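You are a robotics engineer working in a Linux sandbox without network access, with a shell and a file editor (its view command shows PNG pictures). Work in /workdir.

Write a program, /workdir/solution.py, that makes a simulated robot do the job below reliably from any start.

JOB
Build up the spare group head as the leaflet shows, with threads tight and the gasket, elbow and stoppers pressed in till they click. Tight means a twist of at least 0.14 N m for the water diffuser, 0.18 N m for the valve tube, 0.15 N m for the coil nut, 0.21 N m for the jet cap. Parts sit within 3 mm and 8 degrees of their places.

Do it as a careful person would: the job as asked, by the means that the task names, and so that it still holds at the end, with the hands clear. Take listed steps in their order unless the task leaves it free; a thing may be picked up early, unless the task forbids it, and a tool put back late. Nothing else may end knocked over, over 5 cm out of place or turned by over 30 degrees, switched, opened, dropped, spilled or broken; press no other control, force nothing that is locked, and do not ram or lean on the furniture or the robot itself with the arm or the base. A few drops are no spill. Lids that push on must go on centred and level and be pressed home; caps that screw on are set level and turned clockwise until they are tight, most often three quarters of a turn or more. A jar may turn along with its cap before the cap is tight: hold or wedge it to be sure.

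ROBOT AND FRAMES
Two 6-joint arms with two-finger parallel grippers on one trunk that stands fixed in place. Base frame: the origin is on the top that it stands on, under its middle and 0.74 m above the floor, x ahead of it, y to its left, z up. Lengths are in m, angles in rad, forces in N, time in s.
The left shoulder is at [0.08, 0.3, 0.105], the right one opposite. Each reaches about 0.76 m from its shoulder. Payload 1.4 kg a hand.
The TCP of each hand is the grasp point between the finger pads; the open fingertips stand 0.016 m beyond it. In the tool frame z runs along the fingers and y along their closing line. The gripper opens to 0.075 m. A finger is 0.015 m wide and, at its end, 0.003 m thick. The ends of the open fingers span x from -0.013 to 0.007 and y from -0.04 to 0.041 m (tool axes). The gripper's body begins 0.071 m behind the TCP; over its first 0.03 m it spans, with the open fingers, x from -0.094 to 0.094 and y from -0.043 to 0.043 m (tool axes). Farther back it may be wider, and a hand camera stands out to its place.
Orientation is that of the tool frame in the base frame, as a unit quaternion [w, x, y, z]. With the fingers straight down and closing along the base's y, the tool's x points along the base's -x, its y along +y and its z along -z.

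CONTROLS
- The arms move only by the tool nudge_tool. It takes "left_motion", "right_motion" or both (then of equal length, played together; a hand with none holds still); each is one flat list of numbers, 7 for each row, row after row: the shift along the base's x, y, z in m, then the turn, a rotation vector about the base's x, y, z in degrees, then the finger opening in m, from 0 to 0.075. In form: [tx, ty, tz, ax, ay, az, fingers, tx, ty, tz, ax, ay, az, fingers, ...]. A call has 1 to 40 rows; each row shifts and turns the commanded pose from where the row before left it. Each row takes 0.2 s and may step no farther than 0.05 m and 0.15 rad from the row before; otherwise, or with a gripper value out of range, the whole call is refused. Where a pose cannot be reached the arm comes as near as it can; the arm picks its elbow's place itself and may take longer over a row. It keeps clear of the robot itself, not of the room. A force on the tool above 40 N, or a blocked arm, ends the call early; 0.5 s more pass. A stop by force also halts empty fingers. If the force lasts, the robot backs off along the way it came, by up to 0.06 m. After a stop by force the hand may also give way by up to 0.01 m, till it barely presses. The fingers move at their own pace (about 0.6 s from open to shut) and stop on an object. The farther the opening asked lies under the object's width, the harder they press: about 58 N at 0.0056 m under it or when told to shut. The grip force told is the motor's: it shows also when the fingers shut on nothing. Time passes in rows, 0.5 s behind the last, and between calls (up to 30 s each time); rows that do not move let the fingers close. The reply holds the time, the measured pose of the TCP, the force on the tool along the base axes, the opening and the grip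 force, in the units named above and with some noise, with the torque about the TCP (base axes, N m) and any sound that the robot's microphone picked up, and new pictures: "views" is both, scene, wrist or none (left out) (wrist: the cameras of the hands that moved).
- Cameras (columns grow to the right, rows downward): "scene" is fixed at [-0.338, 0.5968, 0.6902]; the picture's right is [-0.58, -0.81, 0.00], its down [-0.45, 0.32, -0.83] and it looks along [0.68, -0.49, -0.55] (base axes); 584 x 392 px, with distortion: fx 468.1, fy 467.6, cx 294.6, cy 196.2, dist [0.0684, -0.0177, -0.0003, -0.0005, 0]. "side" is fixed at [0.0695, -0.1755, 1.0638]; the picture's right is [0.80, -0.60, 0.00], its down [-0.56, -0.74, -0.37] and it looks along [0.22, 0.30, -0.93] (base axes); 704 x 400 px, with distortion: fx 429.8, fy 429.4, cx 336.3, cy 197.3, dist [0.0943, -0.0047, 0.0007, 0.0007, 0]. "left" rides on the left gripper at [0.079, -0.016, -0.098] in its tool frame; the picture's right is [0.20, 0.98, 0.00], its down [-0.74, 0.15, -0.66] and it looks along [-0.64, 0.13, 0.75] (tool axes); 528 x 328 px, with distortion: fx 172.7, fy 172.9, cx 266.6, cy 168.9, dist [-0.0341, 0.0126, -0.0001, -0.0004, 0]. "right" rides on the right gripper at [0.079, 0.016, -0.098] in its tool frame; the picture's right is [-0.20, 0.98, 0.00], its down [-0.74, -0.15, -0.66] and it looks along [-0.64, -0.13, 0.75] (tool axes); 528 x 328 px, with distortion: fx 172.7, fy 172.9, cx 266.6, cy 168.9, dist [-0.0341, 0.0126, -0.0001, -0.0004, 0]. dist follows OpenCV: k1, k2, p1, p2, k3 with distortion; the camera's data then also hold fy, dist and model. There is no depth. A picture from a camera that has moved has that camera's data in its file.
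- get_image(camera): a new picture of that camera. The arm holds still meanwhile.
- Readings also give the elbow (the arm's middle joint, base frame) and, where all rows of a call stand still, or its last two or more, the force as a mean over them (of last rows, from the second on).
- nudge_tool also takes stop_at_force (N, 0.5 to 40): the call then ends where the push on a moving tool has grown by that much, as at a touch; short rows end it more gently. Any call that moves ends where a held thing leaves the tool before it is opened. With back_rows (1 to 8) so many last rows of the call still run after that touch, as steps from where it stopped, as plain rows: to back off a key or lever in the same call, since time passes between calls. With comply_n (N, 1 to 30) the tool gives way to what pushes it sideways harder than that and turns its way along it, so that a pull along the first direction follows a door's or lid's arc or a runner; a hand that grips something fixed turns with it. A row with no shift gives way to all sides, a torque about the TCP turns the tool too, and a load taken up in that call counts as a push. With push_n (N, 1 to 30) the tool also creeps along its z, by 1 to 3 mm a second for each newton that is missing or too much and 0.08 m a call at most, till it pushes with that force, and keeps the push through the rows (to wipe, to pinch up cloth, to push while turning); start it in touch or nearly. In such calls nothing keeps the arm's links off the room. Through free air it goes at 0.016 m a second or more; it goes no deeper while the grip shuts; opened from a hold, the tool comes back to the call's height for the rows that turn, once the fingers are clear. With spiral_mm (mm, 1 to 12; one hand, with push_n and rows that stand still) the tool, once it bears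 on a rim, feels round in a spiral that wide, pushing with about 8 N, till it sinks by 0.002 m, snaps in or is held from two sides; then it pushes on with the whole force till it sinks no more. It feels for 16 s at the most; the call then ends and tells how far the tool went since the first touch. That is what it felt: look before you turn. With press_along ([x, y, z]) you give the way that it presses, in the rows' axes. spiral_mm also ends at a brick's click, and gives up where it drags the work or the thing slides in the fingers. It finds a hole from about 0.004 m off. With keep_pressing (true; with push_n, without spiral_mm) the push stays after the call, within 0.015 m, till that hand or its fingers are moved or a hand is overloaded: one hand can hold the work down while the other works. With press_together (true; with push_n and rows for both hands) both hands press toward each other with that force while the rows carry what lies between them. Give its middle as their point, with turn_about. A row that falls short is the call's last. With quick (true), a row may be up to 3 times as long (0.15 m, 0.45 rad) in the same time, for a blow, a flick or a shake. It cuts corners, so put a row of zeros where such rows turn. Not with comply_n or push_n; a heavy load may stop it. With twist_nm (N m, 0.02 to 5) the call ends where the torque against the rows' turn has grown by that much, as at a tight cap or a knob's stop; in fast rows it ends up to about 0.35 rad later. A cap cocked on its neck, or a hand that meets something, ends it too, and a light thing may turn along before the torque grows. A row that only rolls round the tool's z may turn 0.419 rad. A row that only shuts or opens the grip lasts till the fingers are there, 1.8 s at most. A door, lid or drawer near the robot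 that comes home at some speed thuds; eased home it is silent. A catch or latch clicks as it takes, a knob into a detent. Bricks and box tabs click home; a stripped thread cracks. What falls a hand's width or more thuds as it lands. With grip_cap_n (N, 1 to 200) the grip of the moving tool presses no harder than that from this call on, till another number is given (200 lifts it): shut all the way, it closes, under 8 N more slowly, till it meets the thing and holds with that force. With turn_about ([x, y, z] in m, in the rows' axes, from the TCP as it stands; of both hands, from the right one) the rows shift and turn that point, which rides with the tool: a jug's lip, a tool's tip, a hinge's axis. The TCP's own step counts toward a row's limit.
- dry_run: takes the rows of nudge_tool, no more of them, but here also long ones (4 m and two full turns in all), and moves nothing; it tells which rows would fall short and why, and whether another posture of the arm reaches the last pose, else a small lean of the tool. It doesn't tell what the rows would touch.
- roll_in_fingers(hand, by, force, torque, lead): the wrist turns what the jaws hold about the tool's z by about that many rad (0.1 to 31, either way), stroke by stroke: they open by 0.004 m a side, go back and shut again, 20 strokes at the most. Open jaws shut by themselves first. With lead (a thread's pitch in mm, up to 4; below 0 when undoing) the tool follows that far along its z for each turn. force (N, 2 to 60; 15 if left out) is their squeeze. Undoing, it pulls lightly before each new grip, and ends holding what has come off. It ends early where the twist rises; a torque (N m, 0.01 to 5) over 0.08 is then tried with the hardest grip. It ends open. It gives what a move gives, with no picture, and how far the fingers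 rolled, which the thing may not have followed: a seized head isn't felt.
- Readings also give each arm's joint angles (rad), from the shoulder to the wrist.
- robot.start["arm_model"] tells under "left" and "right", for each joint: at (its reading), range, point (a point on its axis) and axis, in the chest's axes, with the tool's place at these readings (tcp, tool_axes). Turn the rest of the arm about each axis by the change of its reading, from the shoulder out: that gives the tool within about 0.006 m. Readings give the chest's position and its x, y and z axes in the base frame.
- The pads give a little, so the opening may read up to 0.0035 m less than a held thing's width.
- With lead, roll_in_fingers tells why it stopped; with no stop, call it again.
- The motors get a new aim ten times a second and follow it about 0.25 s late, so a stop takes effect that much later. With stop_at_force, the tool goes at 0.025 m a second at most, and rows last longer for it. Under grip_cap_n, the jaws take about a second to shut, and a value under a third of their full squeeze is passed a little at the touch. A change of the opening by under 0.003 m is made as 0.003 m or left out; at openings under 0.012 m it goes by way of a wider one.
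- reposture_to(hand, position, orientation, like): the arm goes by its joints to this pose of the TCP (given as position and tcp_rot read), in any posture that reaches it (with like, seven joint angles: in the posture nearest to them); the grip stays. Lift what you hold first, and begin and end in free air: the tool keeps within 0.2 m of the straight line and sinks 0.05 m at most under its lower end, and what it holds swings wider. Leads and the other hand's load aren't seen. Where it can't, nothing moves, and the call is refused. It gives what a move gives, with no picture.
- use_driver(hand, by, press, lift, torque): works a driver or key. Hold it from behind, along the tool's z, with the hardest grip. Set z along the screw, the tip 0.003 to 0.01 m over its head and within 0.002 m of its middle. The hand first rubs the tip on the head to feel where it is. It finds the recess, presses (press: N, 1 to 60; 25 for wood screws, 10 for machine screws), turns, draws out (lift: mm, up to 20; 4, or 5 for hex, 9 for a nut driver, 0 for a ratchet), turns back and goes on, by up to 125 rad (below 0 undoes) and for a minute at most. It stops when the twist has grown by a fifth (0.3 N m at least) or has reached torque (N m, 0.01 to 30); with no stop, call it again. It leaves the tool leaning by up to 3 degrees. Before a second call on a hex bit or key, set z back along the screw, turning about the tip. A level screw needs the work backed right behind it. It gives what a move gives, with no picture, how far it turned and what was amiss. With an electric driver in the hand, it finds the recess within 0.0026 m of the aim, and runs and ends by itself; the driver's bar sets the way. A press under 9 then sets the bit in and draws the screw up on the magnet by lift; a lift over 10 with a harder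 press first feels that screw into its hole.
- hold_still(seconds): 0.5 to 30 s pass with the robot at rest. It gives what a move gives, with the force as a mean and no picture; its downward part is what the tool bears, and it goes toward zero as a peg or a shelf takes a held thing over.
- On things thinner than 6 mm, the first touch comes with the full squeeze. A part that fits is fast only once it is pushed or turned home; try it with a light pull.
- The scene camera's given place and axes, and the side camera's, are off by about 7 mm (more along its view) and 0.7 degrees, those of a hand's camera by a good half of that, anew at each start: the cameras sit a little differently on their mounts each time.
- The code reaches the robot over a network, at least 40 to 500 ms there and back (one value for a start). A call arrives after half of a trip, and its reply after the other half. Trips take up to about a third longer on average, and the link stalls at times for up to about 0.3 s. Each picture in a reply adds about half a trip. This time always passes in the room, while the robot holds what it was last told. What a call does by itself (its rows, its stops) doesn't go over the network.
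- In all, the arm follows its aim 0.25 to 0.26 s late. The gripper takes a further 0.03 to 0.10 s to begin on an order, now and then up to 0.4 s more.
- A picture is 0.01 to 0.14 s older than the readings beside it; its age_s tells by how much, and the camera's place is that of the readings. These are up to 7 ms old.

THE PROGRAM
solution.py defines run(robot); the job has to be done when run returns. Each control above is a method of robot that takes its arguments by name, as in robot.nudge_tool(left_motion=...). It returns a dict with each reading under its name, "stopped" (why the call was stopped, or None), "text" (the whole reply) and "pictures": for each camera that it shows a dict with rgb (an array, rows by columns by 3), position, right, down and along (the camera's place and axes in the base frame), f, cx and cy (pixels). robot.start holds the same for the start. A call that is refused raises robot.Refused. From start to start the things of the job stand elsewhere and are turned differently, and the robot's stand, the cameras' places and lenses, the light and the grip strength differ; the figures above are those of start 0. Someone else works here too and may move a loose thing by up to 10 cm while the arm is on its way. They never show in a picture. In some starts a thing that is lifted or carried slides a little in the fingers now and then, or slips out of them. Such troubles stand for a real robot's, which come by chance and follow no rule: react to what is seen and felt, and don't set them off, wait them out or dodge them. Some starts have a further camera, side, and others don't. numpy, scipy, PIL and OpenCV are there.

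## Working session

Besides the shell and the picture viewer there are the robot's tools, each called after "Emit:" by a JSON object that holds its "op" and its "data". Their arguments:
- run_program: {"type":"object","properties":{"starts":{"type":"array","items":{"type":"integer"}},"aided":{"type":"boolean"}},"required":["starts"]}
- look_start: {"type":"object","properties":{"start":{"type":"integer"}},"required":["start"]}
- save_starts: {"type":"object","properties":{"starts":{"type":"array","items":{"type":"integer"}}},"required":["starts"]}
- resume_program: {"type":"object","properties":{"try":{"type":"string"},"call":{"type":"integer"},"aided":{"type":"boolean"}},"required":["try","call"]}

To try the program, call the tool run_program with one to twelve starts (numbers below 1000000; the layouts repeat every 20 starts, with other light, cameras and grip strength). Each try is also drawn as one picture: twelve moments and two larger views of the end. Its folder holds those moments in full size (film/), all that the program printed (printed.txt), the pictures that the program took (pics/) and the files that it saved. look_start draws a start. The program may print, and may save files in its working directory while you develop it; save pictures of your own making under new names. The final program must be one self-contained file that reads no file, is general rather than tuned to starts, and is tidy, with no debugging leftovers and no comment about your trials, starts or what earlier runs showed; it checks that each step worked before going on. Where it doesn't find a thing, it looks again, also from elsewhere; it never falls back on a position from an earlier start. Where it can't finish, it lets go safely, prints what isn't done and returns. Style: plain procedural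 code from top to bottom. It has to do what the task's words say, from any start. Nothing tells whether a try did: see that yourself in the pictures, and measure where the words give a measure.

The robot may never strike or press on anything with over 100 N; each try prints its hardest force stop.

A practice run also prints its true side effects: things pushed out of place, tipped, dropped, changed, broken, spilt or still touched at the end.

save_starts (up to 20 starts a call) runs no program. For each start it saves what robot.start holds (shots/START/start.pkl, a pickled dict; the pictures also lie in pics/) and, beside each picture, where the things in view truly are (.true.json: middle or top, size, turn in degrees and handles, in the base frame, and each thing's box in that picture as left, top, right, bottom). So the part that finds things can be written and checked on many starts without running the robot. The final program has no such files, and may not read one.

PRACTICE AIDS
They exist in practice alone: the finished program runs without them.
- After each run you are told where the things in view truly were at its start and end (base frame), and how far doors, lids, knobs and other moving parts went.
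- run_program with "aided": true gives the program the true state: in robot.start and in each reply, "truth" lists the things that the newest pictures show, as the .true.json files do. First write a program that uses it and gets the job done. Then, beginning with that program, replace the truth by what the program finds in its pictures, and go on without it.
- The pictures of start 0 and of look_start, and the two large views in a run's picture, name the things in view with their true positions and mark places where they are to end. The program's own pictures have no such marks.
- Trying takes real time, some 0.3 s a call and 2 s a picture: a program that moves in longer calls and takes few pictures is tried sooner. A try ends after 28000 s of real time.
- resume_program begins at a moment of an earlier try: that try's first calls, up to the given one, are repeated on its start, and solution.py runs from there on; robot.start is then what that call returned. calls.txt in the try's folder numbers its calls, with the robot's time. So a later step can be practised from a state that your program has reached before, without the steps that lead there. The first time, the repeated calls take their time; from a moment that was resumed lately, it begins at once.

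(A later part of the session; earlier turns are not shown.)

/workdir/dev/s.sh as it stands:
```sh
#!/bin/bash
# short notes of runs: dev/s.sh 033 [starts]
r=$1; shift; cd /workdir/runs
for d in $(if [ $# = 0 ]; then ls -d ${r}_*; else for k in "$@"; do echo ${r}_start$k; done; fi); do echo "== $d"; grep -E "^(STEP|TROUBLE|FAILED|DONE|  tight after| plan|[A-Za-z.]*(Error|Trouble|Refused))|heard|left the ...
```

Emit:
{"op": "run_program", "data": {"starts": [0,1,2,3,4,5], "aided": true}}

```text
start 0: the program ran to its end; ended at 850 s after 552 calls; force stops 0; side effects: none; picture: runs/034_start0/film.png
truly, at the start (base frame, m): spare group head middle [0.276, 0.053, 0.028], turned -164.0 degrees; shower cup middle [0.253, 0.437, 0.016], turned -90.0 degrees; valve seal middle [0.243, 0.36, 0.02], turned -90.0 degrees; valve plunger middle [0.298, 0.504, 0.014], turned 43.0 degrees; solenoid coil middle [0.354, 0.325, 0.024], turned -90.0 degrees; coil washer middle [0.246, -0.117, 0.019], turned -90.0 degrees; flow jet middle [0.286, -0.18, 0.017], turned 25.0 degrees; jet strainer middle [0.315, -0.344, 0.011], turned 28.0 degrees; copper ring middle [0.356, -0.18, 0.019], turned -90.0 degrees; water diffuser middle [0.246, 0.303, 0.012], turned -90.0 degrees; blue gasket middle [0.343, 0.433, 0.01], turned -90.0 degrees; valve tube middle [0.301, 0.3, 0.041], turned -90.0 degrees; coil nut middle [0.301, -0.117, 0.011], turned -90.0 degrees; drain elbow middle [0.358, -0.117, 0.017], turned -90.0 degrees; jet cap middle [0.365, -0.236, 0.019], turned 144.0 degrees; red stopper middle [0.272, -0.241, 0.016], turned -131.0 degrees
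truly, at the end (base frame, m): spare group head middle [0.276, 0.053, 0.028], turned -164.0 degrees; shower cup middle [0.346, 0.073, 0.05], turned -164.0 degrees; valve seal middle [0.35, -0.03, 0.002], turned -150.0 degrees; valve plunger middle [0.298, 0.504, 0.014], turned 43.0 degrees; solenoid coil middle [0.354, 0.325, 0.024], turned -90.0 degrees; coil washer middle [0.246, -0.117, 0.019], turned -90.0 degrees; flow jet middle [0.215, 0.036, 0.051], turned 36.0 degrees; copper ring middle [0.214, 0.035, 0.049], turned -74.0 degrees; water diffuser middle [0.345, 0.073, 0.05], turned -125.0 degrees; blue gasket middle [0.345, 0.073, 0.046], turned -116.0 degrees; valve tube middle [0.301, 0.3, 0.041], turned -90.0 degrees; coil nut middle [0.301, -0.117, 0.011], turned -90.0 degrees; drain elbow middle [0.358, -0.117, 0.017], turned -90.0 degrees; jet cap middle [0.214, 0.036, 0.063], turned 150.0 degrees; red stopper middle [0.272, -0.241, 0.016], turned -132.0 degrees; red stopper middle [0.25, -0.343, 0.01], turned -20.0 degrees
Stopped because the fingers missed the valve seal. Not fitted: valve seal, valve plunger, valve tube, solenoid coil, coil washer, coil nut, drain elbow, red stopper, red stopper.

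start 1: the program ran to its end; ended at 1402 s after 692 calls; force stops 0; side effects: none; picture: runs/034_start1/film.png
truly, at the start (base frame, m): spare group head middle [0.255, -0.044, 0.028], turned -27.0 degrees; shower cup middle [0.253, 0.337, 0.016], turned -90.0 degrees; valve seal middle [0.243, 0.26, 0.02], turned -90.0 degrees; valve plunger middle [0.314, 0.407, 0.014], turned 174.0 degrees; solenoid coil middle [0.354, 0.225, 0.024], turned -90.0 degrees; coil washer middle [0.246, -0.217, 0.019], turned -90.0 degrees; flow jet middle [0.336, -0.378, 0.017], turned 26.0 degrees; jet strainer middle [0.262, -0.445, 0.011], turned -147.0 degrees; copper ring middle [0.356, -0.28, 0.019], turned -90.0 degrees; water diffuser middle [0.246, 0.203, 0.012], turned -90.0 degrees; blue gasket middle [0.343, 0.333, 0.01], turned -90.0 degrees; valve tube middle [0.301, 0.2, 0.041], turned -90.0 degrees; coil nut middle [0.301, -0.217, 0.011], turned -90.0 degrees; drain elbow middle [0.358, -0.217, 0.017], turned -90.0 degrees; jet cap middle [0.307, -0.32, 0.019], turned -103.0 degrees; red stopper middle [0.233, -0.315, 0.016], turned 109.0 degrees
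truly, at the end (base frame, m): spare group head middle [0.255, -0.044, 0.028], turned -27.0 degrees; shower cup middle [0.19, -0.012, 0.05], turned -167.0 degrees; valve seal middle [0.262, -0.048, 0.049], turned 180.0 degrees; solenoid coil middle [0.258, -0.051, 0.079], turned -39.0 degrees; coil washer middle [0.262, -0.047, 0.098], turned -70.0 degrees; copper ring middle [0.312, -0.073, 0.049], turned -107.0 degrees; water diffuser middle [0.191, -0.011, 0.05], turned -145.0 degrees; blue gasket middle [0.191, -0.011, 0.046], turned -177.0 degrees; valve tube middle [0.262, -0.048, 0.085], turned -113.0 degrees; coil nut middle [0.262, -0.048, 0.103], turned -82.0 degrees; drain elbow middle [0.266, -0.042, 0.121], turned -31.0 degrees; jet cap middle [0.312, -0.073, 0.063], turned -51.0 degrees; red stopper middle [0.367, -0.065, 0.047], turned -176.0 degrees; red stopper middle [0.338, -0.122, 0.047], turned -164.0 degrees; orange t-shirt middle [0.313, 0.554, 0.036], its own corners (two of the hem, then the upper outer ends) [[0.258, 0.472, 0.006], [0.25, 0.638, 0.013], [0.286, 0.605, 0.015], [0.309, 0.523, 0.005]], the middle of its top edge [0.322, 0.614, 0.009], 19% lying open; red napkin middle [0.264, -0.583, 0.018], its own corners [[0.197, -0.5, 0.005], [0.176, -0.66, 0.005], [0.356, -0.644, 0.005], [0.324, -0.499, 0.005]], 33% lying open
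The group head is built up.

start 2: the program ran to its end; ended at 1178 s after 718 calls; force stops 0; side effects: none; picture: runs/034_start2/film.png
truly, at the start (base frame, m): spare group head middle [0.297, 0.043, 0.028], turned 75.0 degrees; shower cup middle [0.244, 0.375, 0.016], turned -87.0 degrees; valve seal middle [0.239, 0.297, 0.02], turned -87.0 degrees; valve plunger middle [0.351, 0.321, 0.02], turned 59.0 degrees; solenoid coil middle [0.352, 0.269, 0.024], turned -87.0 degrees; coil washer middle [0.246, -0.167, 0.019], turned -90.0 degrees; flow jet middle [0.285, -0.271, 0.017], turned 148.0 degrees; jet strainer middle [0.301, -0.23, 0.017], turned -90.0 degrees; copper ring middle [0.356, -0.23, 0.019], turned -90.0 degrees; water diffuser middle [0.245, 0.241, 0.012], turned -87.0 degrees; blue gasket middle [0.335, 0.376, 0.01], turned -87.0 degrees; valve tube middle [0.3, 0.241, 0.041], turned -87.0 degrees; coil nut middle [0.301, -0.167, 0.011], turned -90.0 degrees; drain elbow middle [0.358, -0.167, 0.017], turned -90.0 degrees; jet cap middle [0.245, -0.339, 0.019], turned 119.0 degrees; red stopper middle [0.238, -0.254, 0.016], turned -29.0 degrees
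truly, at the end (base frame, m): spare group head middle [0.297, 0.043, 0.028], turned 75.0 degrees; shower cup middle [0.279, -0.026, 0.05], turned -112.0 degrees; valve seal middle [0.351, 0.321, 0.008], turned -35.0 degrees; valve plunger middle [0.299, 0.051, 0.062], turned -36.0 degrees; solenoid coil middle [0.304, 0.049, 0.079], turned 75.0 degrees; coil washer middle [0.3, 0.051, 0.098], turned -68.0 degrees; jet strainer middle [0.314, 0.106, 0.059], turned -55.0 degrees; copper ring middle [0.315, 0.105, 0.049], turned -48.0 degrees; water diffuser middle [0.279, -0.026, 0.05], turned -160.0 degrees; blue gasket middle [0.279, -0.026, 0.046], turned -133.0 degrees; valve tube middle [0.3, 0.051, 0.085], turned -133.0 degrees; coil nut middle [0.3, 0.051, 0.103], turned -79.0 degrees; drain elbow middle [0.293, 0.053, 0.121], turned 74.0 degrees; jet cap middle [0.314, 0.105, 0.063], turned -102.0 degrees; red stopper middle [0.295, 0.157, 0.047], turned 48.0 degrees; red stopper middle [0.357, 0.14, 0.047], turned -70.0 degrees
The group head is built up.

start 3: the program ran to its end; ended at 489 s after 282 calls; force stops 0; side effects: none; picture: runs/034_start3/film.png
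truly, at the start (base frame, m): spare group head middle [0.241, 0.018, 0.028], turned 163.0 degrees; shower cup middle [0.253, 0.387, 0.016], turned -90.0 degrees; valve seal middle [0.243, 0.31, 0.02], turned -90.0 degrees; valve plunger middle [0.313, 0.454, 0.014], turned 104.0 degrees; solenoid coil middle [0.354, 0.275, 0.024], turned -90.0 degrees; coil washer middle [0.246, -0.167, 0.019], turned -90.0 degrees; flow jet middle [0.343, -0.391, 0.011], turned 156.0 degrees; jet strainer middle [0.313, -0.296, 0.017], turned -94.0 degrees; copper ring middle [0.356, -0.23, 0.019], turned -90.0 degrees; water diffuser middle [0.246, 0.253, 0.012], turned -90.0 degrees; blue gasket middle [0.343, 0.383, 0.01], turned -90.0 degrees; valve tube middle [0.301, 0.25, 0.041], turned -90.0 degrees; coil nut middle [0.301, -0.167, 0.011], turned -90.0 degrees; drain elbow middle [0.358, -0.167, 0.017], turned -90.0 degrees; jet cap middle [0.269, -0.265, 0.019], turned 82.0 degrees; red stopper middle [0.249, -0.335, 0.016], turned 177.0 degrees
truly, at the end (base frame, m): spare group head middle [0.241, 0.018, 0.028], turned 163.0 degrees; shower cup middle [0.31, -0.003, 0.05], turned -168.0 degrees; valve seal middle [0.243, 0.31, 0.02], turned -90.0 degrees; valve plunger middle [0.313, 0.454, 0.014], turned 104.0 degrees; solenoid coil middle [0.354, 0.275, 0.024], turned -90.0 degrees; coil washer middle [0.246, -0.167, 0.019], turned -90.0 degrees; flow jet middle [0.18, 0.038, 0.051], turned -99.0 degrees; jet strainer middle [0.18, 0.037, 0.059], turned -18.0 degrees; copper ring middle [0.18, 0.038, 0.049], turned -42.0 degrees; water diffuser middle [0.31, -0.003, 0.05], turned -123.0 degrees; blue gasket middle [0.31, -0.003, 0.046], turned -158.0 degrees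; valve tube middle [0.301, 0.25, 0.041], turned -90.0 degrees; coil nut middle [0.301, -0.167, 0.011], turned -90.0 degrees; drain elbow middle [0.358, -0.167, 0.017], turned -90.0 degrees; jet cap middle [0.166, -0.012, 0.023], turned -168.0 degrees; red stopper middle [0.249, -0.335, 0.016], turned 177.0 degrees
Stopped because the right arm fell short. Not fitted: jet cap, valve seal, valve plunger, valve tube, solenoid coil, coil washer, coil nut, drain elbow, red stopper, red stopper.

start 4: the program ran to its end; ended at 663 s after 335 calls; force stops 0; side effects: group strainer is still touched; picture: runs/034_start4/film.png
truly, at the start (base frame, m): spare group head middle [0.275, 0.087, 0.028], turned 16.0 degrees; shower cup middle [0.253, 0.487, 0.016], turned -90.0 degrees; valve seal middle [0.243, 0.41, 0.02], turned -90.0 degrees; valve plunger middle [0.284, 0.383, 0.02], turned -69.0 degrees; solenoid coil middle [0.354, 0.375, 0.024], turned -90.0 degrees; coil washer middle [0.246, -0.067, 0.019], turned -90.0 degrees; flow jet middle [0.306, -0.27, 0.011], turned -170.0 degrees; jet strainer middle [0.234, -0.245, 0.017], turned -2.0 degrees; copper ring middle [0.356, -0.13, 0.019], turned -90.0 degrees; water diffuser middle [0.246, 0.353, 0.012], turned -90.0 degrees; blue gasket middle [0.348, 0.465, 0.01], turned 81.0 degrees; valve tube middle [0.301, 0.35, 0.041], turned -90.0 degrees; coil nut middle [0.301, -0.067, 0.011], turned -90.0 degrees; drain elbow middle [0.358, -0.067, 0.017], turned -90.0 degrees; jet cap middle [0.353, -0.203, 0.019], turned -90.0 degrees; red stopper middle [0.312, -0.224, 0.016], turned 121.0 degrees
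truly, at the end (base frame, m): spare group head middle [0.275, 0.087, 0.028], turned 16.0 degrees; shower cup middle [0.207, 0.067, 0.05], turned 174.0 degrees; valve seal middle [0.243, 0.41, 0.02], turned -90.0 degrees; valve plunger middle [0.284, 0.383, 0.02], turned -69.0 degrees; solenoid coil middle [0.354, 0.375, 0.024], turned -90.0 degrees; coil washer middle [0.246, -0.068, 0.019], turned -90.0 degrees; flow jet middle [0.337, 0.105, 0.051], turned -21.0 degrees; jet strainer middle [0.206, 0.471, 0.154], turned 30.0 degrees; copper ring middle [0.337, 0.105, 0.049], turned -69.0 degrees; water diffuser middle [0.206, 0.067, 0.05], turned -145.0 degrees; blue gasket middle [0.206, 0.067, 0.046], turned 6.0 degrees; valve tube middle [0.301, 0.35, 0.041], turned -90.0 degrees; coil nut middle [0.301, -0.069, 0.011], turned -90.0 degrees; drain elbow middle [0.358, -0.067, 0.017], turned -89.0 degrees; red stopper middle [0.312, -0.225, 0.016], turned 121.0 degrees; red stopper middle [0.281, -0.183, 0.016], turned -54.0 degrees
Stopped because the fingers missed the jet cap. Not fitted: jet cap, valve seal, valve plunger, valve tube, solenoid coil, coil washer, coil nut, drain elbow, red stopper, red stopper.

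start 5: the program ran to its end; ended at 1525 s after 754 calls; force stops 0; side effects: none; picture: runs/034_start5/film.png
truly, at the start (base frame, m): spare group head middle [0.222, -0.011, 0.028], turned 14.0 degrees; shower cup middle [0.203, 0.337, 0.016], turned -90.0 degrees; valve seal middle [0.193, 0.26, 0.02], turned -90.0 degrees; valve plunger middle [0.251, 0.257, 0.02], turned -90.0 degrees; solenoid coil middle [0.304, 0.225, 0.024], turned -90.0 degrees; coil washer middle [0.196, -0.217, 0.019], turned -90.0 degrees; flow jet middle [0.291, -0.39, 0.017], turned 162.0 degrees; jet strainer middle [0.206, -0.446, 0.011], turned -27.0 degrees; copper ring middle [0.306, -0.28, 0.019], turned -90.0 degrees; water diffuser middle [0.196, 0.203, 0.012], turned -90.0 degrees; blue gasket middle [0.293, 0.333, 0.01], turned -90.0 degrees; valve tube middle [0.251, 0.2, 0.041], turned -90.0 degrees; coil nut middle [0.251, -0.217, 0.011], turned -90.0 degrees; drain elbow middle [0.308, -0.217, 0.017], turned -90.0 degrees; jet cap middle [0.24, -0.336, 0.019], turned 113.0 degrees; red stopper middle [0.304, -0.336, 0.016], turned -156.0 degrees
truly, at the end (base frame, m): spare group head middle [0.222, -0.011, 0.028], turned 14.0 degrees; shower cup middle [0.152, -0.029, 0.05], turned 155.0 degrees; valve seal middle [0.229, -0.009, 0.049], turned -171.0 degrees; solenoid coil middle [0.231, -0.014, 0.079], turned 9.0 degrees; coil washer middle [0.229, -0.009, 0.098], turned -54.0 degrees; jet strainer middle [0.283, 0.005, 0.059], turned 46.0 degrees; copper ring middle [0.283, 0.004, 0.049], turned -97.0 degrees; water diffuser middle [0.152, -0.029, 0.05], turned -155.0 degrees; blue gasket middle [0.152, -0.029, 0.046], turned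 -174.0 degrees; valve tube middle [0.229, -0.01, 0.085], turned -52.0 degrees; coil nut middle [0.229, -0.01, 0.103], turned -68.0 degrees; drain elbow middle [0.229, -0.003, 0.121], turned 6.0 degrees; jet cap middle [0.284, 0.004, 0.063], turned -132.0 degrees; red stopper middle [0.319, 0.047, 0.047], turned -76.0 degrees; red stopper middle [0.335, -0.015, 0.047], turned 12.0 degrees; orange t-shirt middle [0.263, 0.554, 0.036], its own corners (two of the hem, then the upper outer ends) [[0.208, 0.472, 0.006], [0.2, 0.638, 0.013], [0.236, 0.605, 0.015], [0.259, 0.523, 0.005]], the middle of its top edge [0.272, 0.614, 0.009], 19% lying open
The group head is built up.
```

```bash
cd /workdir; W=170 dev/s.sh 034 0 2
```

```text
== 034_start0
STEP water diffuser 22 clock 56.6 11:10:24
 plan 22 left cost 0.0 lean 0 direct
  tight after 1095
DONE water diffuser <-71.8 -0.2 z44-56 y39 t0>
STEP shower cup 85 clock 181.5 11:12:40
 plan 85 left cost 0.0 lean 0 direct
DONE shower cup <-70.9 -0.5 z40-60 y-1 t0>
STEP blue gasket 118 clock 226.3 11:13:36
 plan 118 left cost 0.4 lean 0 direct
  #152 nudge_tool: heard: snap
DONE blue gasket <-71.8 -0.2 z41-50 y48 t0>
STEP flow jet 153 clock 275.9 11:14:34
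 plan 153 right cost 0.1 lean 0 direct
DONE flow jet <64.6 0.2 z40-62 y-164 t0>
STEP jet strainer 184 clock 331.5 11:15:35
 plan 184 right cost 0.1 lean 0 direct
DONE jet strainer <64.6 0.2 z48-70 y-73 t0>
STEP copper ring 222 clock 385.6 11:16:50
 plan 222 right cost 0.2 lean 0 direct
DONE copper ring <64.6 0.2 z48-50 y91 t0>
STEP jet cap 252 clock 423.0 11:17:49
 plan 252 right cost 1.5 lean 5 direct
  tight after 1119
DONE jet cap <64.3 -0.7 z50-76 y-47 t0>
STEP valve seal 323 clock 531.2 11:21:04
 plan 323 left cost 0.0 lean 0 direct
TROUBLE 396 the valve seal does not go on <6.9 2.2 z50-62 y6 t13>
TROUBLE 456 the valve seal does not go on <14.2 2.2 z56-59 y5 t0>
 plan 470 left cost 6.3 lean 0 direct
TROUBLE 482 the fingers missed the valve seal <-50.0 97.6 z0-3 y14 t0>
 plan 485 left cost 6.3 lean 0 direct
TROUBLE 496 the fingers missed the valve seal <-50.3 96.6 z0-3 y14 t0>
 plan 499 left cost 6.3 lean 0 direct
TROUBLE 510 the fingers missed the valve seal <-50.0 97.6 z0-3 y14 t0>
 plan 513 left cost 6.3 lean 0 direct
TROUBLE 524 the fingers missed the valve seal <-50.0 97.6 z0-3 y14 t0>
 plan 527 left cost 6.3 lean 0 direct
TROUBLE 538 the fingers missed the valve seal <-50.0 97.6 z0-3 y14 t0>
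 plan 541 left cost 6.3 lean 0 direct
TROUBLE 551 the fingers missed the valve seal <-48.3 100.2 z0-3 y14 t0>
== 034_start2
STEP water diffuser 22 clock 55.3 11:10:43
 plan 22 left cost 0.2 lean 0 direct
  #30 nudge_tool: stopped in row 5 (left hand): the held thing left the tool; the commanded pose is now the measured one
TROUBLE 30 stopped in row 5 (left hand): the held thing left the tool; the commanded pose is now the measured one <177.8 101.5 z6-18 y-159 t0>
 plan 36 left cost 0.2 lean 0 direct
  tight after 1096
DONE water diffuser <-71.3 -0.5 z44-56 y125 t0>
STEP shower cup 96 clock 205.2 11:13:22
 plan 96 left cost 0.7 lean 0 direct
DONE shower cup <-71.6 0.5 z40-60 y173 t0>
STEP blue gasket 123 clock 243.4 11:14:06
 plan 123 left cost 0.2 lean 0 direct
  #161 nudge_tool: heard: snap
DONE blue gasket <-71.3 -0.5 z41-50 y152 t0>
STEP flow jet 162 clock 297.3 11:15:12
 plan 162 right cost 4.5 lean 15 direct
DONE flow jet <64.3 -0.4 z40-62 y138 t0>
STEP jet strainer 189 clock 348.8 11:16:12
 plan 189 right cost 4.3 lean 15 direct
DONE jet strainer <65.3 -0.1 z48-70 y-130 t0>
STEP copper ring 217 clock 391.5 11:17:06
 plan 217 right cost 4.3 lean 15 direct
DONE copper ring <64.5 -1.3 z48-50 y-122 t0>
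STEP jet cap 239 clock 422.8 11:17:52
 plan 239 right cost 6.9 lean 15 direct
  tight after 1119
DONE jet cap <64.0 0.6 z50-76 y-178 t0>
STEP valve seal 297 clock 523.7 11:20:54
 plan 297 left cost 0.0 lean 0 direct
DONE valve seal <7.3 -0.1 z48-60 y153 t20>
STEP valve plunger 330 clock 582.5 11:23:16
 plan 330 left cost 0.5 lean 0 direct
TROUBLE 338 the fingers missed the valve plunger <282.2 20.8 z6-34 y-16 t0>
 plan 341 left cost 0.5 lean 0 direct
DONE valve plunger <8.0 1.1 z48-76 y-111 t0>
STEP valve tube 370 clock 643.9 11:24:44
 plan 370 left cost 0.1 lean 0 direct
  tight after 1096
DONE valve tube <8.2 0.1 z51-120 y152 t0>
STEP solenoid coil 443 clock 747.6 11:28:56
 plan 443 left cost 10.4 lean 10 direct
DONE solenoid coil <7.3 -4.2 z61-97 y0 t0>
STEP coil washer 475 clock 792.6 11:30:11
 plan 475 left cost 4.2 lean 15 direct
DONE coil washer <9.2 0.4 z97-99 y-142 t0>
STEP coil nut 503 clock 829.7 11:31:14
 plan 503 right cost 4.2 lean 15 direct
  tight after 2170
DONE coil nut <8.5 -0.8 z98-108 y-154 t0>
STEP drain elbow 590 clock 977.0 11:36:25
 plan 590 right cost 4.3 lean 5 [150.02 -24.99   0.03]
 plan 611 left cost 2.8 lean 10 direct
  #642 nudge_tool: heard: snap
DONE drain elbow <8.6 6.5 z110-131 y-1 t0>
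STEP red stopper 644 clock 1069.6 11:38:48
 plan 644 right cost 7.4 lean 20 direct
  #677 nudge_tool: heard: snap
DONE red stopper <109.6 31.4 z37-57 y-27 t0>
STEP red stopper 679 clock 1119.6 11:40:26
 plan 679 right cost 10.4 lean 25 direct
  #715 nudge_tool: heard: snap
DONE red stopper <109.6 31.4 z37-57 y-27 t0>
```

```bash
cd /workdir; awk '/STEP valve seal/,/^TROUBLE 396/' runs/034_start0/notes.txt | grep -v "^  low" | cut -c1-170 | head -60; echo; awk '/STEP valve seal/,/^DONE valve plunger/' runs/034_start2/notes.txt | cut -c1-170 | head -90
```

```text
STEP valve seal 323 clock 531.2 11:21:04
 plan 323 left cost 0.0 lean 0 direct
   obs left tray m0.71 n169 [-1.3  0.3 -0.5  0.1  1.   0.1] chi 5
  pick m0.70 n98 err [2.2 3.8 0.6] yaw 90 tilt 0.0/0
  gripped 334 26.2 36.8 [1.6 0.3 1.6]
  held [0.5 0. ]:0.38 m0.36 n91 err [2.4 3.2 0.8] yaw 85 tilt 0.1/0
  held [0. 0.]:0.41 m0.41 n91 err [2.8 2.2 0.6] yaw 85 tilt 0.4/1
   obs head m0.53 n762 [ 0.   0.6 -0.   0.5 -0.1  0.1] chi 1
  held [0. 0.]:0.49 m0.49 n91 err [2.1 1.9 1.2] yaw 85 tilt 0.2/1
   obs head m0.54 n778 [-0.1  0.7  0.2  0.6  0.2  0.1] chi 2
  over 342 <6.3 0.3 z58-61 y5 t1>
  #346 nudge_tool: the left tool went since the first touch: [0.0, 0.0, -0.0006]
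  felt 346 [ 2.8 -0.9  7.5] [-0.3 -1.9  8.3] <5.9 2.5 z55-60 y4 t3>
  peck 346 7.5 9
  peck 351 7.1 8
  peck 356 6.9 7
  peck 361 6.8 6
  peck 366 6.8 5
  peck 371 6.9 4
  peck 376 6.8 3
  peck 381 6.4 2
  peck 386 6.0 1
  peck 391 5.5 0
TROUBLE 396 the valve seal does not go on <6.9 2.2 z50-62 y6 t13>

STEP valve seal 297 clock 523.7 11:20:54
 plan 297 left cost 0.0 lean 0 direct
   obs left tray m0.67 n172 [-0.5  0.4  0.1  0.2  0.3  0.1] chi 1
  pick m0.74 n98 err [3.9 2.4 0.6] yaw 87 tilt 0.1/0
  gripped 304 27.0 34.0 [-0.5  0.1 -0.5]
  low m0.54 n89 err [3.3 1.4 0.4] yaw 87 tilt 0.2/0
  held [-0.5 -0. ]:0.34 m0.32 n89 err [4.4 1.3 1. ] yaw 87 tilt 0.5/0
  held [-0.5 -0. ]:0.40 m0.39 n89 err [ 1.6 -0.5  1.3] yaw 86 tilt 0.1/1
   obs head m0.50 n831 [-0.4 -0.3  0.4 -0.6  0.6 -0.2] chi 5
  held [0. 0.]:0.41 m0.41 n89 err [ 1.8 -0.8  1.3] yaw 86 tilt 0.5/1
   obs head m0.53 n847 [-0.6  0.2  0.4 -0.   0.7 -0.1] chi 3
  over 312 <6.3 -0.4 z58-61 y152 t0>
  low 313 [ 0.1 -1.  11.8] lag 2.0 [1.6 1.4 1.7] <7.5 -1.1 z56-59 y153 t0>
  low 314 [ 0.6 -0.5 11.5] lag 5.7 [-0.1 -0.8  4.7] <7.5 -1.1 z56-59 y153 t0>
  low 315 [ 1.   0.1 11. ] lag 9.2 [-0.2  1.   4.2] <7.5 -1.1 z56-59 y153 t1>
  #316 nudge_tool: the left tool went since the first touch: [-0.0002, 0.0, -0.0002]
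  felt 316 [1.1 0.1 7.5] [-1.4  0.3  7.7] <6.3 -0.4 z56-59 y152 t1>
  peck 316 7.5 9
  low 319 [ 1.  -1.3 10.5] lag -0.1 [-0.1 -0.1  9. ] <7.3 -0.1 z56-59 y153 t1>
  low 320 [ 1.1 -1.1 10.5] lag 3.9 [-1.1  0.2 11.1] <7.3 -0.1 z56-59 y153 t1>
  low 321 [ 1.3 -0.9 10.3] lag 7.7 [ 0.3 -0.7 12.7] <7.3 -0.1 z56-59 y153 t1>
  peck 321 7.3 8
  low 324 [-1.   1.  10.5] lag 0.2 [-0.2  0.4 10.7] <7.3 -0.1 z55-59 y152 t2>
  low 325 [-0.7  0.9 10.4] lag 4.1 [ 0.1 -1.1 12.1] <7.5 -1.1 z55-59 y152 t2>
  low 326 [-1.5  1.3  6.2] lag 3.8 [-0.9  0.5 12.2] <7.3 -0.1 z48-60 y153 t20>
  low 327 [-1.4  1.5  6. ] lag 7.6 [-2.9  1.2 12.9] <7.3 -0.1 z48-60 y153 t20>
  open 329 <7.3 -0.1 z48-60 y153 t20>
   obs head m0.53 n823 [ 0.6  0.1  0.4 -0.   0.4 -0. ] chi 2
  insp -2 m0.34 n0 err [ 2.2  0.1 -6.2] yaw 86 tilt 0.0/20
  inspect [0.34 0.33 0.31 0.31 0.31 0.28 0.22 0.26 0.27 0.28 0.29 0.31 0.33] <7.3 -0.1 z48-60 y153 t20>
DONE valve seal <7.3 -0.1 z48-60 y153 t20>
STEP valve plunger 330 clock 582.5 11:23:16
 plan 330 left cost 0.5 lean 0 direct
   obs left tray m0.71 n164 [-0.1 -0.9 -0.9  0.5  0.3 -0. ] chi 5
  pick m0.31 n51 err [ 3.9 -1.1 -0.8] yaw -59 tilt 0.1/0
  gripped 338 27.0 33.8 [-0.1  0.6 -2.6]
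TROUBLE 338 the fingers missed the valve plunger <282.2 20.8 z6-34 y-16 t0>
 plan 341 left cost 0.5 lean 0 direct
   obs left tray m0.73 n164 [ 0.2 -0.2 -0.5  0.3  0.2  0.1] chi 2
  pick m0.21 n51 err [ 3.7 -2.2 -1.3] yaw -59 tilt 0.1/0
  gripped 351 9.7 35.3 [ 0.2 -0.8 -3. ]
  low m0.19 n22 err [ 4.3 -2.6 -1.3] yaw -60 tilt 0.2/0
  held [3.5 0. ]:0.20 m-0.01 n22 err [ 4.3 -1.4 -0.8] yaw -60 tilt 0.2/0
  held [3. 0.]:0.09 m-0.06 n22 err [2.5 2.2 0.2] yaw -60 tilt 0.2/1
   obs head m0.50 n874 [ 0.5 -0.3  0.8 -0.1  0.4 -0.2] chi 3
  held [3. 0.]:0.27 m0.11 n22 err [0.1 0.6 0.1] yaw -60 tilt 0.2/1
   obs head m0.50 n906 [-0.7  0.7  0.4  0.2  0.5 -0.2] chi 2
  over 359 <9.0 1.4 z56-84 y-111 t1>
  low 360 [-0.  -1.3 10. ] lag -0.1 [ 1.2  0.7 -0.7] <8.0 1.1 z55-83 y-111 t1>
  low 361 [ 0.7 -0.1  4.6] lag -1.4 [-1.3  0.9 -0.4] <8.0 1.1 z50-78 y-111 t1>
  low 362 [ 0.1 -0.8  2.6] lag 0.6 [ 0.3 -0.4  2.9] <8.0 1.1 z48-76 y-111 t1>
  low 363 [ 0.1 -0.4  2.6] lag 3.2 [ 1.5 -0.6  2.4] <8.0 1.1 z48-76 y-111 t1>
  low 364 [-0.2 -0.6  2.5] lag 5.7 [0.5 0.  4.3] <8.0 1.1 z48-76 y-111 t1>
  low 365 [-0.2 -0.7  2.4] lag 8.1 [ 0.6 -0.8  5.4] <8.0 1.1 z48-76 y-111 t1>
  open 367 <8.0 1.1 z48-76 y-111 t0>
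   obs head m0.48 n857 [-1.2  0.1  0.   0.   0.6 -0.1] chi 3
  insp 0 m0.18 n0 err [ 3.4 -0.8  0. ] yaw -60 tilt 0.0/0
  inspect [0.17 0.17 0.18 0.18 0.17 0.16 0.14 0.14 0.13 0.13 0.11 0.09 0.06] <8.0 1.1 z48-76 y-111 t0>
   obs head m0.51 n600 [ 1.8 -1.3  0.8 -0.   0.1  0.3] chi 7
   obs head m0.48 n671 [-0.5 -0.7 -0.3 -0.3  0.3 -0.3] chi 2
  insp -2 m0.23 n0 err [ 3.5 -0.6 -2. ] yaw -60 tilt 0.0/0
  insp -2 m0.23 n0 err [ 3.5 -0.6 -2. ] yaw -60 tilt 0.0/0
  inspect [0.23 0.21 0.22 0.2  0.2  0.17 0.16 0.14 0.12 0.12 0.11 0.11 0.09] <8.0 1.1 z48-76 y-111 t0>
  elsewhere []
DONE valve plunger <8.0 1.1 z48-76 y-111 t0>
```

```bash
cd /workdir; cat dev/lg.py; python dev/lg.py 34_2 left 326 339 "valve seal"; ls runs/034_start2
```

```text
import sys; sys.path.insert(0,'/workdir/dev')
from tools import *
run=glob.glob('/workdir/runs/'+sys.argv[1]+'*')[0] if '_' not in sys.argv[1] else '/workdir/runs/%03d_start%s'%(int(sys.argv[1].split('_')[0]),sys.argv[1].split('_')[1])
h=sys.argv[2];a,b=int(sys.argv[3]),int(sys.argv[4]);names=sys.argv[5:]
offline(pickle.load(open('/workdir/shots/0/start.pkl','rb')));last=None
for n,nm,kw,r in load(run+'/log.pkl'):
    job.reply={**job.reply,**r}
    if truth('spare group head'): job.true_head=truth('spare group head')[0]
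    if a<=n<=b:
        t=' '.join(true_local(x) for x in names)
        if os.environ.get('CH'):
            if t!=last: print(n,t)
            last=t;continue
        m=np.reshape(kw.get(h+'_motion',np.zeros(7)),(-1,7))
        print(n,'%.1f'%r['clock'],len(m),(1000*m[:,:3].sum(0)).round(1),'w%.0f'%(1000*m[-1,6]),'->',(1000*np.array(r[h+'_position'])).round(1),np.array(r[h+'_wrist_force']),'%.1f'%(1000*r[h+'_width']),*([np.degrees(read_angles(getattr(job,h))).round()] if os.environ.get('J') else []),t,extra_text(r)[:200])
326 577.6 2 [ 0.5 -0.  -4. ] w0 -> [298.4  54.5  67.5] [-0.9  0.5 12.2] 27.0 <7.3 -0.1 z48-60 y153 t20> 
327 578.6 2 [ 0.  0. -4.] w0 -> [298.6  54.7  67.3] [-2.9  1.2 12.9] 27.0 <7.3 -0.1 z48-60 y153 t20> 
328 579.6 2 [-4.9  5.1  7.6] w0 -> [298.   54.6  67.6] [-1.3 -0.6  9.9] 27.0 <7.3 -0.1 z48-60 y153 t20> 
329 580.9 3 [0. 0. 0.] w35 -> [298.4  56.   57.5] [-1.8  0.4  3.5] 34.9 <7.3 -0.1 z48-60 y153 t20> 
330 582.5 5 [-0.5  1.6 20.2] w35 -> [298.7  57.6  67.7] [-0.4  0.6 -0.3] 34.9 <7.3 -0.1 z48-60 y153 t20> 
331 587.7 20 [ 53.2 264.2   2.6] w23 -> [353.3 322.8  71.4] [-0.7  0.6 -0.7] 27.0 <285.4 20.6 z50-63 y-111 t20> 
332 588.9 3 [-1.4 -1.   0. ] w23 -> [352.8 322.1  69.6] [0.4 0.8 0.2] 27.0 <285.4 20.6 z48-61 y-110 t19> 
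333 590.1 3 [ -0.6  -2.7 -21.2] w23 -> [352.4 319.1  51.2] [-0.5 -1.4  0.2] 27.0 <282.2 20.8 z30-43 y-110 t18> 
334 591.3 3 [  0.2   0.  -12. ] w23 -> [352.7 318.1  39.6] [-0.5 -0.2 -0.1] 27.0 <281.3 20.5 z19-31 y-110 t18> 
335 592.1 1 [-0.4  1.3  0. ] w23 -> [353.  318.7  38.3] [ 0.9 -0.2  0.1] 27.0 <282.5 19.8 z18-30 y-110 t18> 
336 592.8 1 [-0.7  0.7  0. ] w23 -> [351.5 320.   37.9] [ 0.6 -0.7 -0.4] 27.0 <282.0 21.7 z17-29 y-110 t19> 
337 593.6 1 [ 0.8 -0.6  0. ] w23 -> [352.1 320.1  37.1] [ 0.1  0.5 -0.1] 27.0 <282.2 20.8 z16-29 y-110 t19> 
338 595.8 8 [0. 0. 0.] w0 -> [352.2 320.1  37.1] [0.1 1.2 0.2] 27.0 <282.2 20.8 z16-29 y-110 t19> 
339 597.4 5 [-0.1  0.6 -2.6] w0 -> [352.7 320.4  36. ] [-0.5 -0.1  0.7] 27.0 <282.2 20.8 z15-27 y-110 t19> 
calls.txt
dbg_096_water_diffuser.png
dbg_123_shower_cup.png
dbg_162_blue_gasket.png
dbg_189_flow_jet.png
dbg_217_jet_strainer.png
dbg_239_copper_ring.png
dbg_297_jet_cap.png
dbg_330_valve_seal.png
dbg_370_valve_plunger.png
dbg_443_valve_tube.png
dbg_475_solenoid_coil.png
dbg_503_coil_washer.png
dbg_590_coil_nut.png
dbg_644_drain_elbow.png
dbg_679_red_stopper.png
dbg_717_red_stopper.png
film
film.png
ground.pkl
log.pkl
notes.txt
pics
printed.txt
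snaps.pkl
solution.py
```

```bash
cd /workdir; python dev/lg.py 34_2 left 311 322 "valve seal"; python dev/lg.py 34_0 left 342 352 "valve seal"; grep -n "spiral" -B8 -A8 dev/src_old2/g_handling.py | head -60; grep -h "first touch" -A1 runs/034*/notes.txt runs/033*/notes.txt | grep -v "^--" | cut -c1-130
```

```text
311 547.2 1 [ 0.1 -0.1 -1.2] w0 -> [297.5  53.3  76.7] [ 0.5  0.2 -0.7] 27.0 <6.3 -0.4 z60-63 y152 t0> 
312 548.0 1 [-0.   1.2 -1.6] w0 -> [297.9  54.4  74.8] [ 0.5 -0.3 -0.2] 27.0 <6.3 -0.4 z58-61 y152 t0> 
313 549.0 2 [-0.3 -0.1 -4. ] w0 -> [297.6  53.5  73.1] [1.6 1.4 1.7] 27.0 <7.5 -1.1 z56-59 y153 t0> 
314 549.9 2 [ 0.   0.8 -4. ] w0 -> [298.1  53.9  72.8] [-0.1 -0.8  4.7] 27.0 <7.5 -1.1 z56-59 y153 t0> 
315 550.9 2 [-0.5  0.4 -4. ] w0 -> [298.5  54.5  72.3] [-0.2  1.   4.2] 27.0 <7.5 -1.1 z56-59 y153 t1> 
316 567.9 2 [0. 0. 0.] w0 -> [298.6  54.5  71.9] [-1.4  0.3  7.7] 27.0 <6.3 -0.4 z56-59 y152 t1> the left tool went since the first touch: [-0.0002, 0.0, -0.0002]
317 568.9 2 [-1.7  2.   1.7] w0 -> [298.6  54.5  72. ] [-0.3  0.4  7. ] 27.0 <7.3 -0.1 z56-59 y152 t1> 
318 569.6 1 [-1.2  1.2  0. ] w0 -> [298.6  54.5  72.2] [ 1.1 -1.3  8.2] 27.0 <7.3 -0.1 z56-59 y152 t1> 
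319 570.6 2 [-1.1  1.2 -4. ] w0 -> [298.4  54.5  71.8] [-0.1 -0.1  9. ] 27.0 <7.3 -0.1 z56-59 y153 t1> 
320 571.6 2 [-0.9  0.9 -4. ] w0 -> [298.6  54.7  71.8] [-1.1  0.2 11.1] 27.0 <7.3 -0.1 z56-59 y153 t1> 
321 572.6 2 [-0.1  0.  -4. ] w0 -> [298.7  54.9  71.6] [ 0.3 -0.7 12.7] 27.0 <7.3 -0.1 z56-59 y153 t1> 
322 574.0 4 [ 5.9 -5.9 11.8] w0 -> [298.9  54.5  72.1] [-1.1 -0.5  9. ] 27.0 <7.3 -0.1 z55-59 y153 t2> 
342 562.5 1 [-0.8 -0.8 -1.2] w0 -> [268.6  52.4  77.2] [-0.6  1.5 -0.3] 26.2 <6.3 0.3 z58-61 y5 t1> 
343 563.5 2 [ 0.2 -0.1 -4. ] w0 -> [270.9  51.   75.7] [ 0.5 -1.2  0.9] 26.2 <5.9 2.5 z56-59 y5 t0> 
344 564.5 2 [-2.1  1.3 -4. ] w0 -> [270.2  50.8  75.1] [ 1.2 -0.6  3.6] 26.2 <5.9 2.5 z56-59 y5 t1> 
345 565.5 2 [-1.4  1.5 -4. ] w0 -> [270.1  50.9  74.8] [-0.4 -0.8  5.6] 26.2 <5.9 2.5 z56-59 y5 t0> 
346 582.5 2 [0. 0. 0.] w0 -> [271.5  51.4  74.4] [-0.3 -1.9  8.3] 26.2 <5.9 2.5 z55-60 y4 t3> the left tool went since the first touch: [0.0, 0.0, -0.0006]
347 583.5 2 [-2.5  3.6  4.4] w0 -> [271.1  51.8  74.5] [-0.9  0.3  5.3] 26.2 <5.9 2.5 z55-60 y6 t3> 
348 584.3 1 [-0.6  1.   0. ] w0 -> [270.9  51.8  74.4] [ 1.1 -0.2  7.7] 26.2 <5.9 2.5 z55-60 y6 t3> 
349 585.3 2 [-0.4  1.  -4. ] w0 -> [270.8  51.4  74.3] [ 1.6 -1.6 10.2] 26.2 <5.9 2.5 z55-60 y5 t3> 
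350 586.3 2 [-0.3  1.4 -4. ] w0 -> [271.2  51.9  74.1] [ 0.6 -1.2 11.1] 26.2 <5.9 2.5 z55-60 y5 t3> 
351 587.3 2 [-0.7  0.  -4. ] w0 -> [271.4  52.1  73.9] [ 0.3 -0.4 13.2] 26.2 <5.9 2.5 z55-60 y5 t3> 
352 588.7 4 [ 4.  -6.3 11.5] w0 -> [271.6  51.9  74.4] [-1.1  0.   6.1] 26.2 <5.9 2.5 z55-60 y5 t4> 
217-    how = hand.held.how
218-    goal = line_up(hand, seat)
219-    beyond = 0 if how.press else 3
220-    for _ in range(4):
221-        strained = lower(hand, raised(goal, -beyond), 4 if approach_of(how) < 30 else 6)
222-        if where(hand)[2, 3] - goal[2, 3] < how.slack:
223-            return release(hand, strained)
224-        before = where(hand)[2, 3]
225:        play(hand, [], rest=2, push_n=20 if how.name == "valve seal" else 9, spiral_mm=3, press_along=[0, 0, -1])
226-        note("  felt", job.robot.n, (where(hand)[:3, 3] - goal[:3, 3]).round(1), force(hand), true_local(how.name))  #dev
227-        if before - where(hand)[2, 3] < 1.5:
228-            break
229-        goal[:2, 3] = where(hand)[:2, 3]
230-        if where(hand)[2, 3] - goal[2, 3] < how.slack:
231-            return release(hand, 8)
232-    raise Trouble("the %s does not go on" % how.name)
233-
  #346 nudge_tool: the left tool went since the first touch: [0.0, 0.0, -0.0006]
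  felt 346 [ 2.8 -0.9  7.5] [-0.3 -1.9  8.3] <5.9 2.5 z55-60 y4 t3>
  #407 nudge_tool: the left tool went since the first touch: [0.0004, 0.0001, -0.0044]
  felt 407 [-1.2 -1.9  5.1] [0.4 0.1 8.7] <8.9 -1.5 z54-60 y4 t5>
  #312 nudge_tool: the left tool went since the first touch: [0.0002, 0.0001, -0.0001]
  felt 312 [0.5 0.4 7.3] [-2.  -0.1  7.3] <8.5 -1.3 z56-59 y-110 t1>
  #316 nudge_tool: the left tool went since the first touch: [-0.0002, 0.0, -0.0002]
  felt 316 [1.1 0.1 7.5] [-1.4  0.3  7.7] <6.3 -0.4 z56-59 y152 t1>
  #233 nudge_tool: the right tool went since the first touch: [-0.0005, -0.0009, -0.0038]
  felt 233 [-1.6  0.2 -0.8] [ 1.6 -2.6  8.8] <63.9 -0.3 z48-51 y119 t2>
  #218 nudge_tool: the right tool went since the first touch: [0.0013, -0.0003, -0.004]
  felt 218 [ 0.7  0.1 -0.2] [-0.5 -1.2  8.6] <64.6 0.2 z50-58 y-84 t8>
  #369 nudge_tool: the left tool went since the first touch: [-0.0003, 0.0001, -0.0023]
  felt 369 [ 1.3 -0.5  3.3] [-0.8  0.9  8.3] <8.0 -1.0 z46-62 y176 t20>
  #47 nudge_tool: the left tool went since the first touch: [-0.0004, 0.0005, -0.0061] | stopped in row 2 (left hand): it sank and
  felt 47 [-1.  -0.4  0.9] [ 1.2  0.  -0.4] <7.6 1.0 z48-52 y1 t2>
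  #270 nudge_tool: the left tool went since the first touch: [0.0001, 0.0, -0.0017]
  felt 270 [ 0.6 -0.3  2.7] [-1.9 -0.4  6.8] <8.2 -0.3 z107-117 y88 t0>
  #248 nudge_tool: the right tool went since the first touch: [0.0002, 0.0004, 0.0]
  felt 248 [0.7 2.5 6.1] [-0.9 -1.   8.1] <109.3 32.1 z37-57 y-161 t0>
  #51 nudge_tool: the right tool went since the first touch: [0.0003, 0.0002, -0.0004]
  felt 51 [0.2 0.  7.4] [-1.4 -0.5  8.9] <67.7 -1.5 z48-70 y133 t2>
  #54 nudge_tool: the right tool went since the first touch: [0.0003, -0.0003, 0.0]
  felt 54 [0.8 1.6 7.4] [-1.8 -1.5  8.6] <68.9 -2.2 z48-70 y132 t1>
  #69 nudge_tool: the right tool went since the first touch: [0.0004, 0.0003, -0.0006]
  felt 69 [ 0.6 -0.5  6.8] [-0.6 -0.2  7.7] <68.4 -0.3 z48-70 y136 t2>
  #72 nudge_tool: the right tool went since the first touch: [0.0002, -0.0002, -0.0004]
  felt 72 [2.1 1.3 6.7] [-0.2  0.5  9.3] <68.7 -1.3 z48-70 y139 t0>
  #89 nudge_tool: the right tool went since the first touch: [0.0001, 0.0, -0.0003]
  felt 89 [ 1.8 -0.7  6.8] [-0.7 -0.9  8.9] <67.7 -1.5 z48-71 y141 t4>
  #92 nudge_tool: the right tool went since the first touch: [0.0001, -0.0002, 0.0]
  felt 92 [1.1 0.6 6.8] [0.1 1.3 9.9] <68.9 -2.2 z48-70 y141 t1>
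  #109 nudge_tool: the right tool went since the first touch: [0.0002, 0.0001, -0.0002]
  felt 109 [ 1.4 -0.9  6.4] [-1.4 -0.4  8.8] <67.7 -1.5 z47-71 y142 t5>
  #50 nudge_tool: the left tool went since the first touch: [0.0003, -0.0002, -0.0032]
  felt 50 [1.3 0.7 2.7] [-0.3  1.2  7.8] <8.2 0.4 z51-55 y50 t1>
  #53 nudge_tool: the left tool went since the first touch: [0.0004, -0.0001, -0.0027]
  felt 53 [-0.7 -0.7 -0.1] [-1.1  1.7  8.4] <7.3 0.1 z49-52 y49 t1>
  #88 nudge_tool: the right tool went since the first touch: [0.0022, 0.0002, -0.0048] | stopped in row 2 (right hand): it sank an
  felt 88 [2.4 1.2 0. ] [-0.1  0.5 -0.2] <64.0 0.5 z49-74 y32 t8>
  #52 nudge_tool: the left tool went since the first touch: [0.0002, 0.0001, -0.0062] | stopped in row 2 (left hand): it sank and 
  felt 52 [-1.2  0.3  0.8] [0.3 0.3 0.6] <7.0 -0.8 z48-51 y-179 t0>
  #186 nudge_tool: the left tool went since the first touch: [0.0005, -0.0001, 0.0002]
  felt 186 [-0.7 -0.2 35. ] [-0.7  0.6  6.8] <5.7 -5.7 z95-134 y-1 t3>
  #283 nudge_tool: the right tool went since the first touch: [0.0, 0.0, -0.0007]
  felt 283 [ 1.2 -0.6  3.3] [-2.  -0.7  8.6] <7.3 0.1 z107-117 y-62 t0>
  #299 nudge_tool: the right tool went since the first touch: [0.0, 0.0, -0.0007]
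  felt 299 [ 0.8 -0.1  3.7] [-1.2  0.1 10.1] <7.3 0.1 z107-117 y-62 t0>
  #317 nudge_tool: the right tool went since the first touch: [0.0, 0.0, -0.0007]
  felt 317 [0.5 0.3 3.6] [-1.  -0.9  9.8] <7.3 0.1 z107-117 y-62 t0>
  #335 nudge_tool: the right tool went since the first touch: [0.0001, 0.0, -0.0004]
  felt 335 [1.1 0.5 3.1] [-0.5  0.4  8.8] <7.3 0.1 z107-117 y-62 t0>
  #82 nudge_tool: the right tool went since the first touch: [0.0075, 0.0066, -0.0041] | stopped in row 2 (right hand): it sank an
  felt 82 [ 8.6  7.4 10.7] [-0.5  0.  -0.6] <60.0 8.2 z56-85 y-83 t27>
  #86 nudge_tool: the right tool went since the first touch: [-0.0001, 0.0004, -0.0022]
  felt 86 [-2.5 -0.9  3.3] [0.4 1.2 9.8] <60.1 6.0 z51-81 y-84 t36>
```

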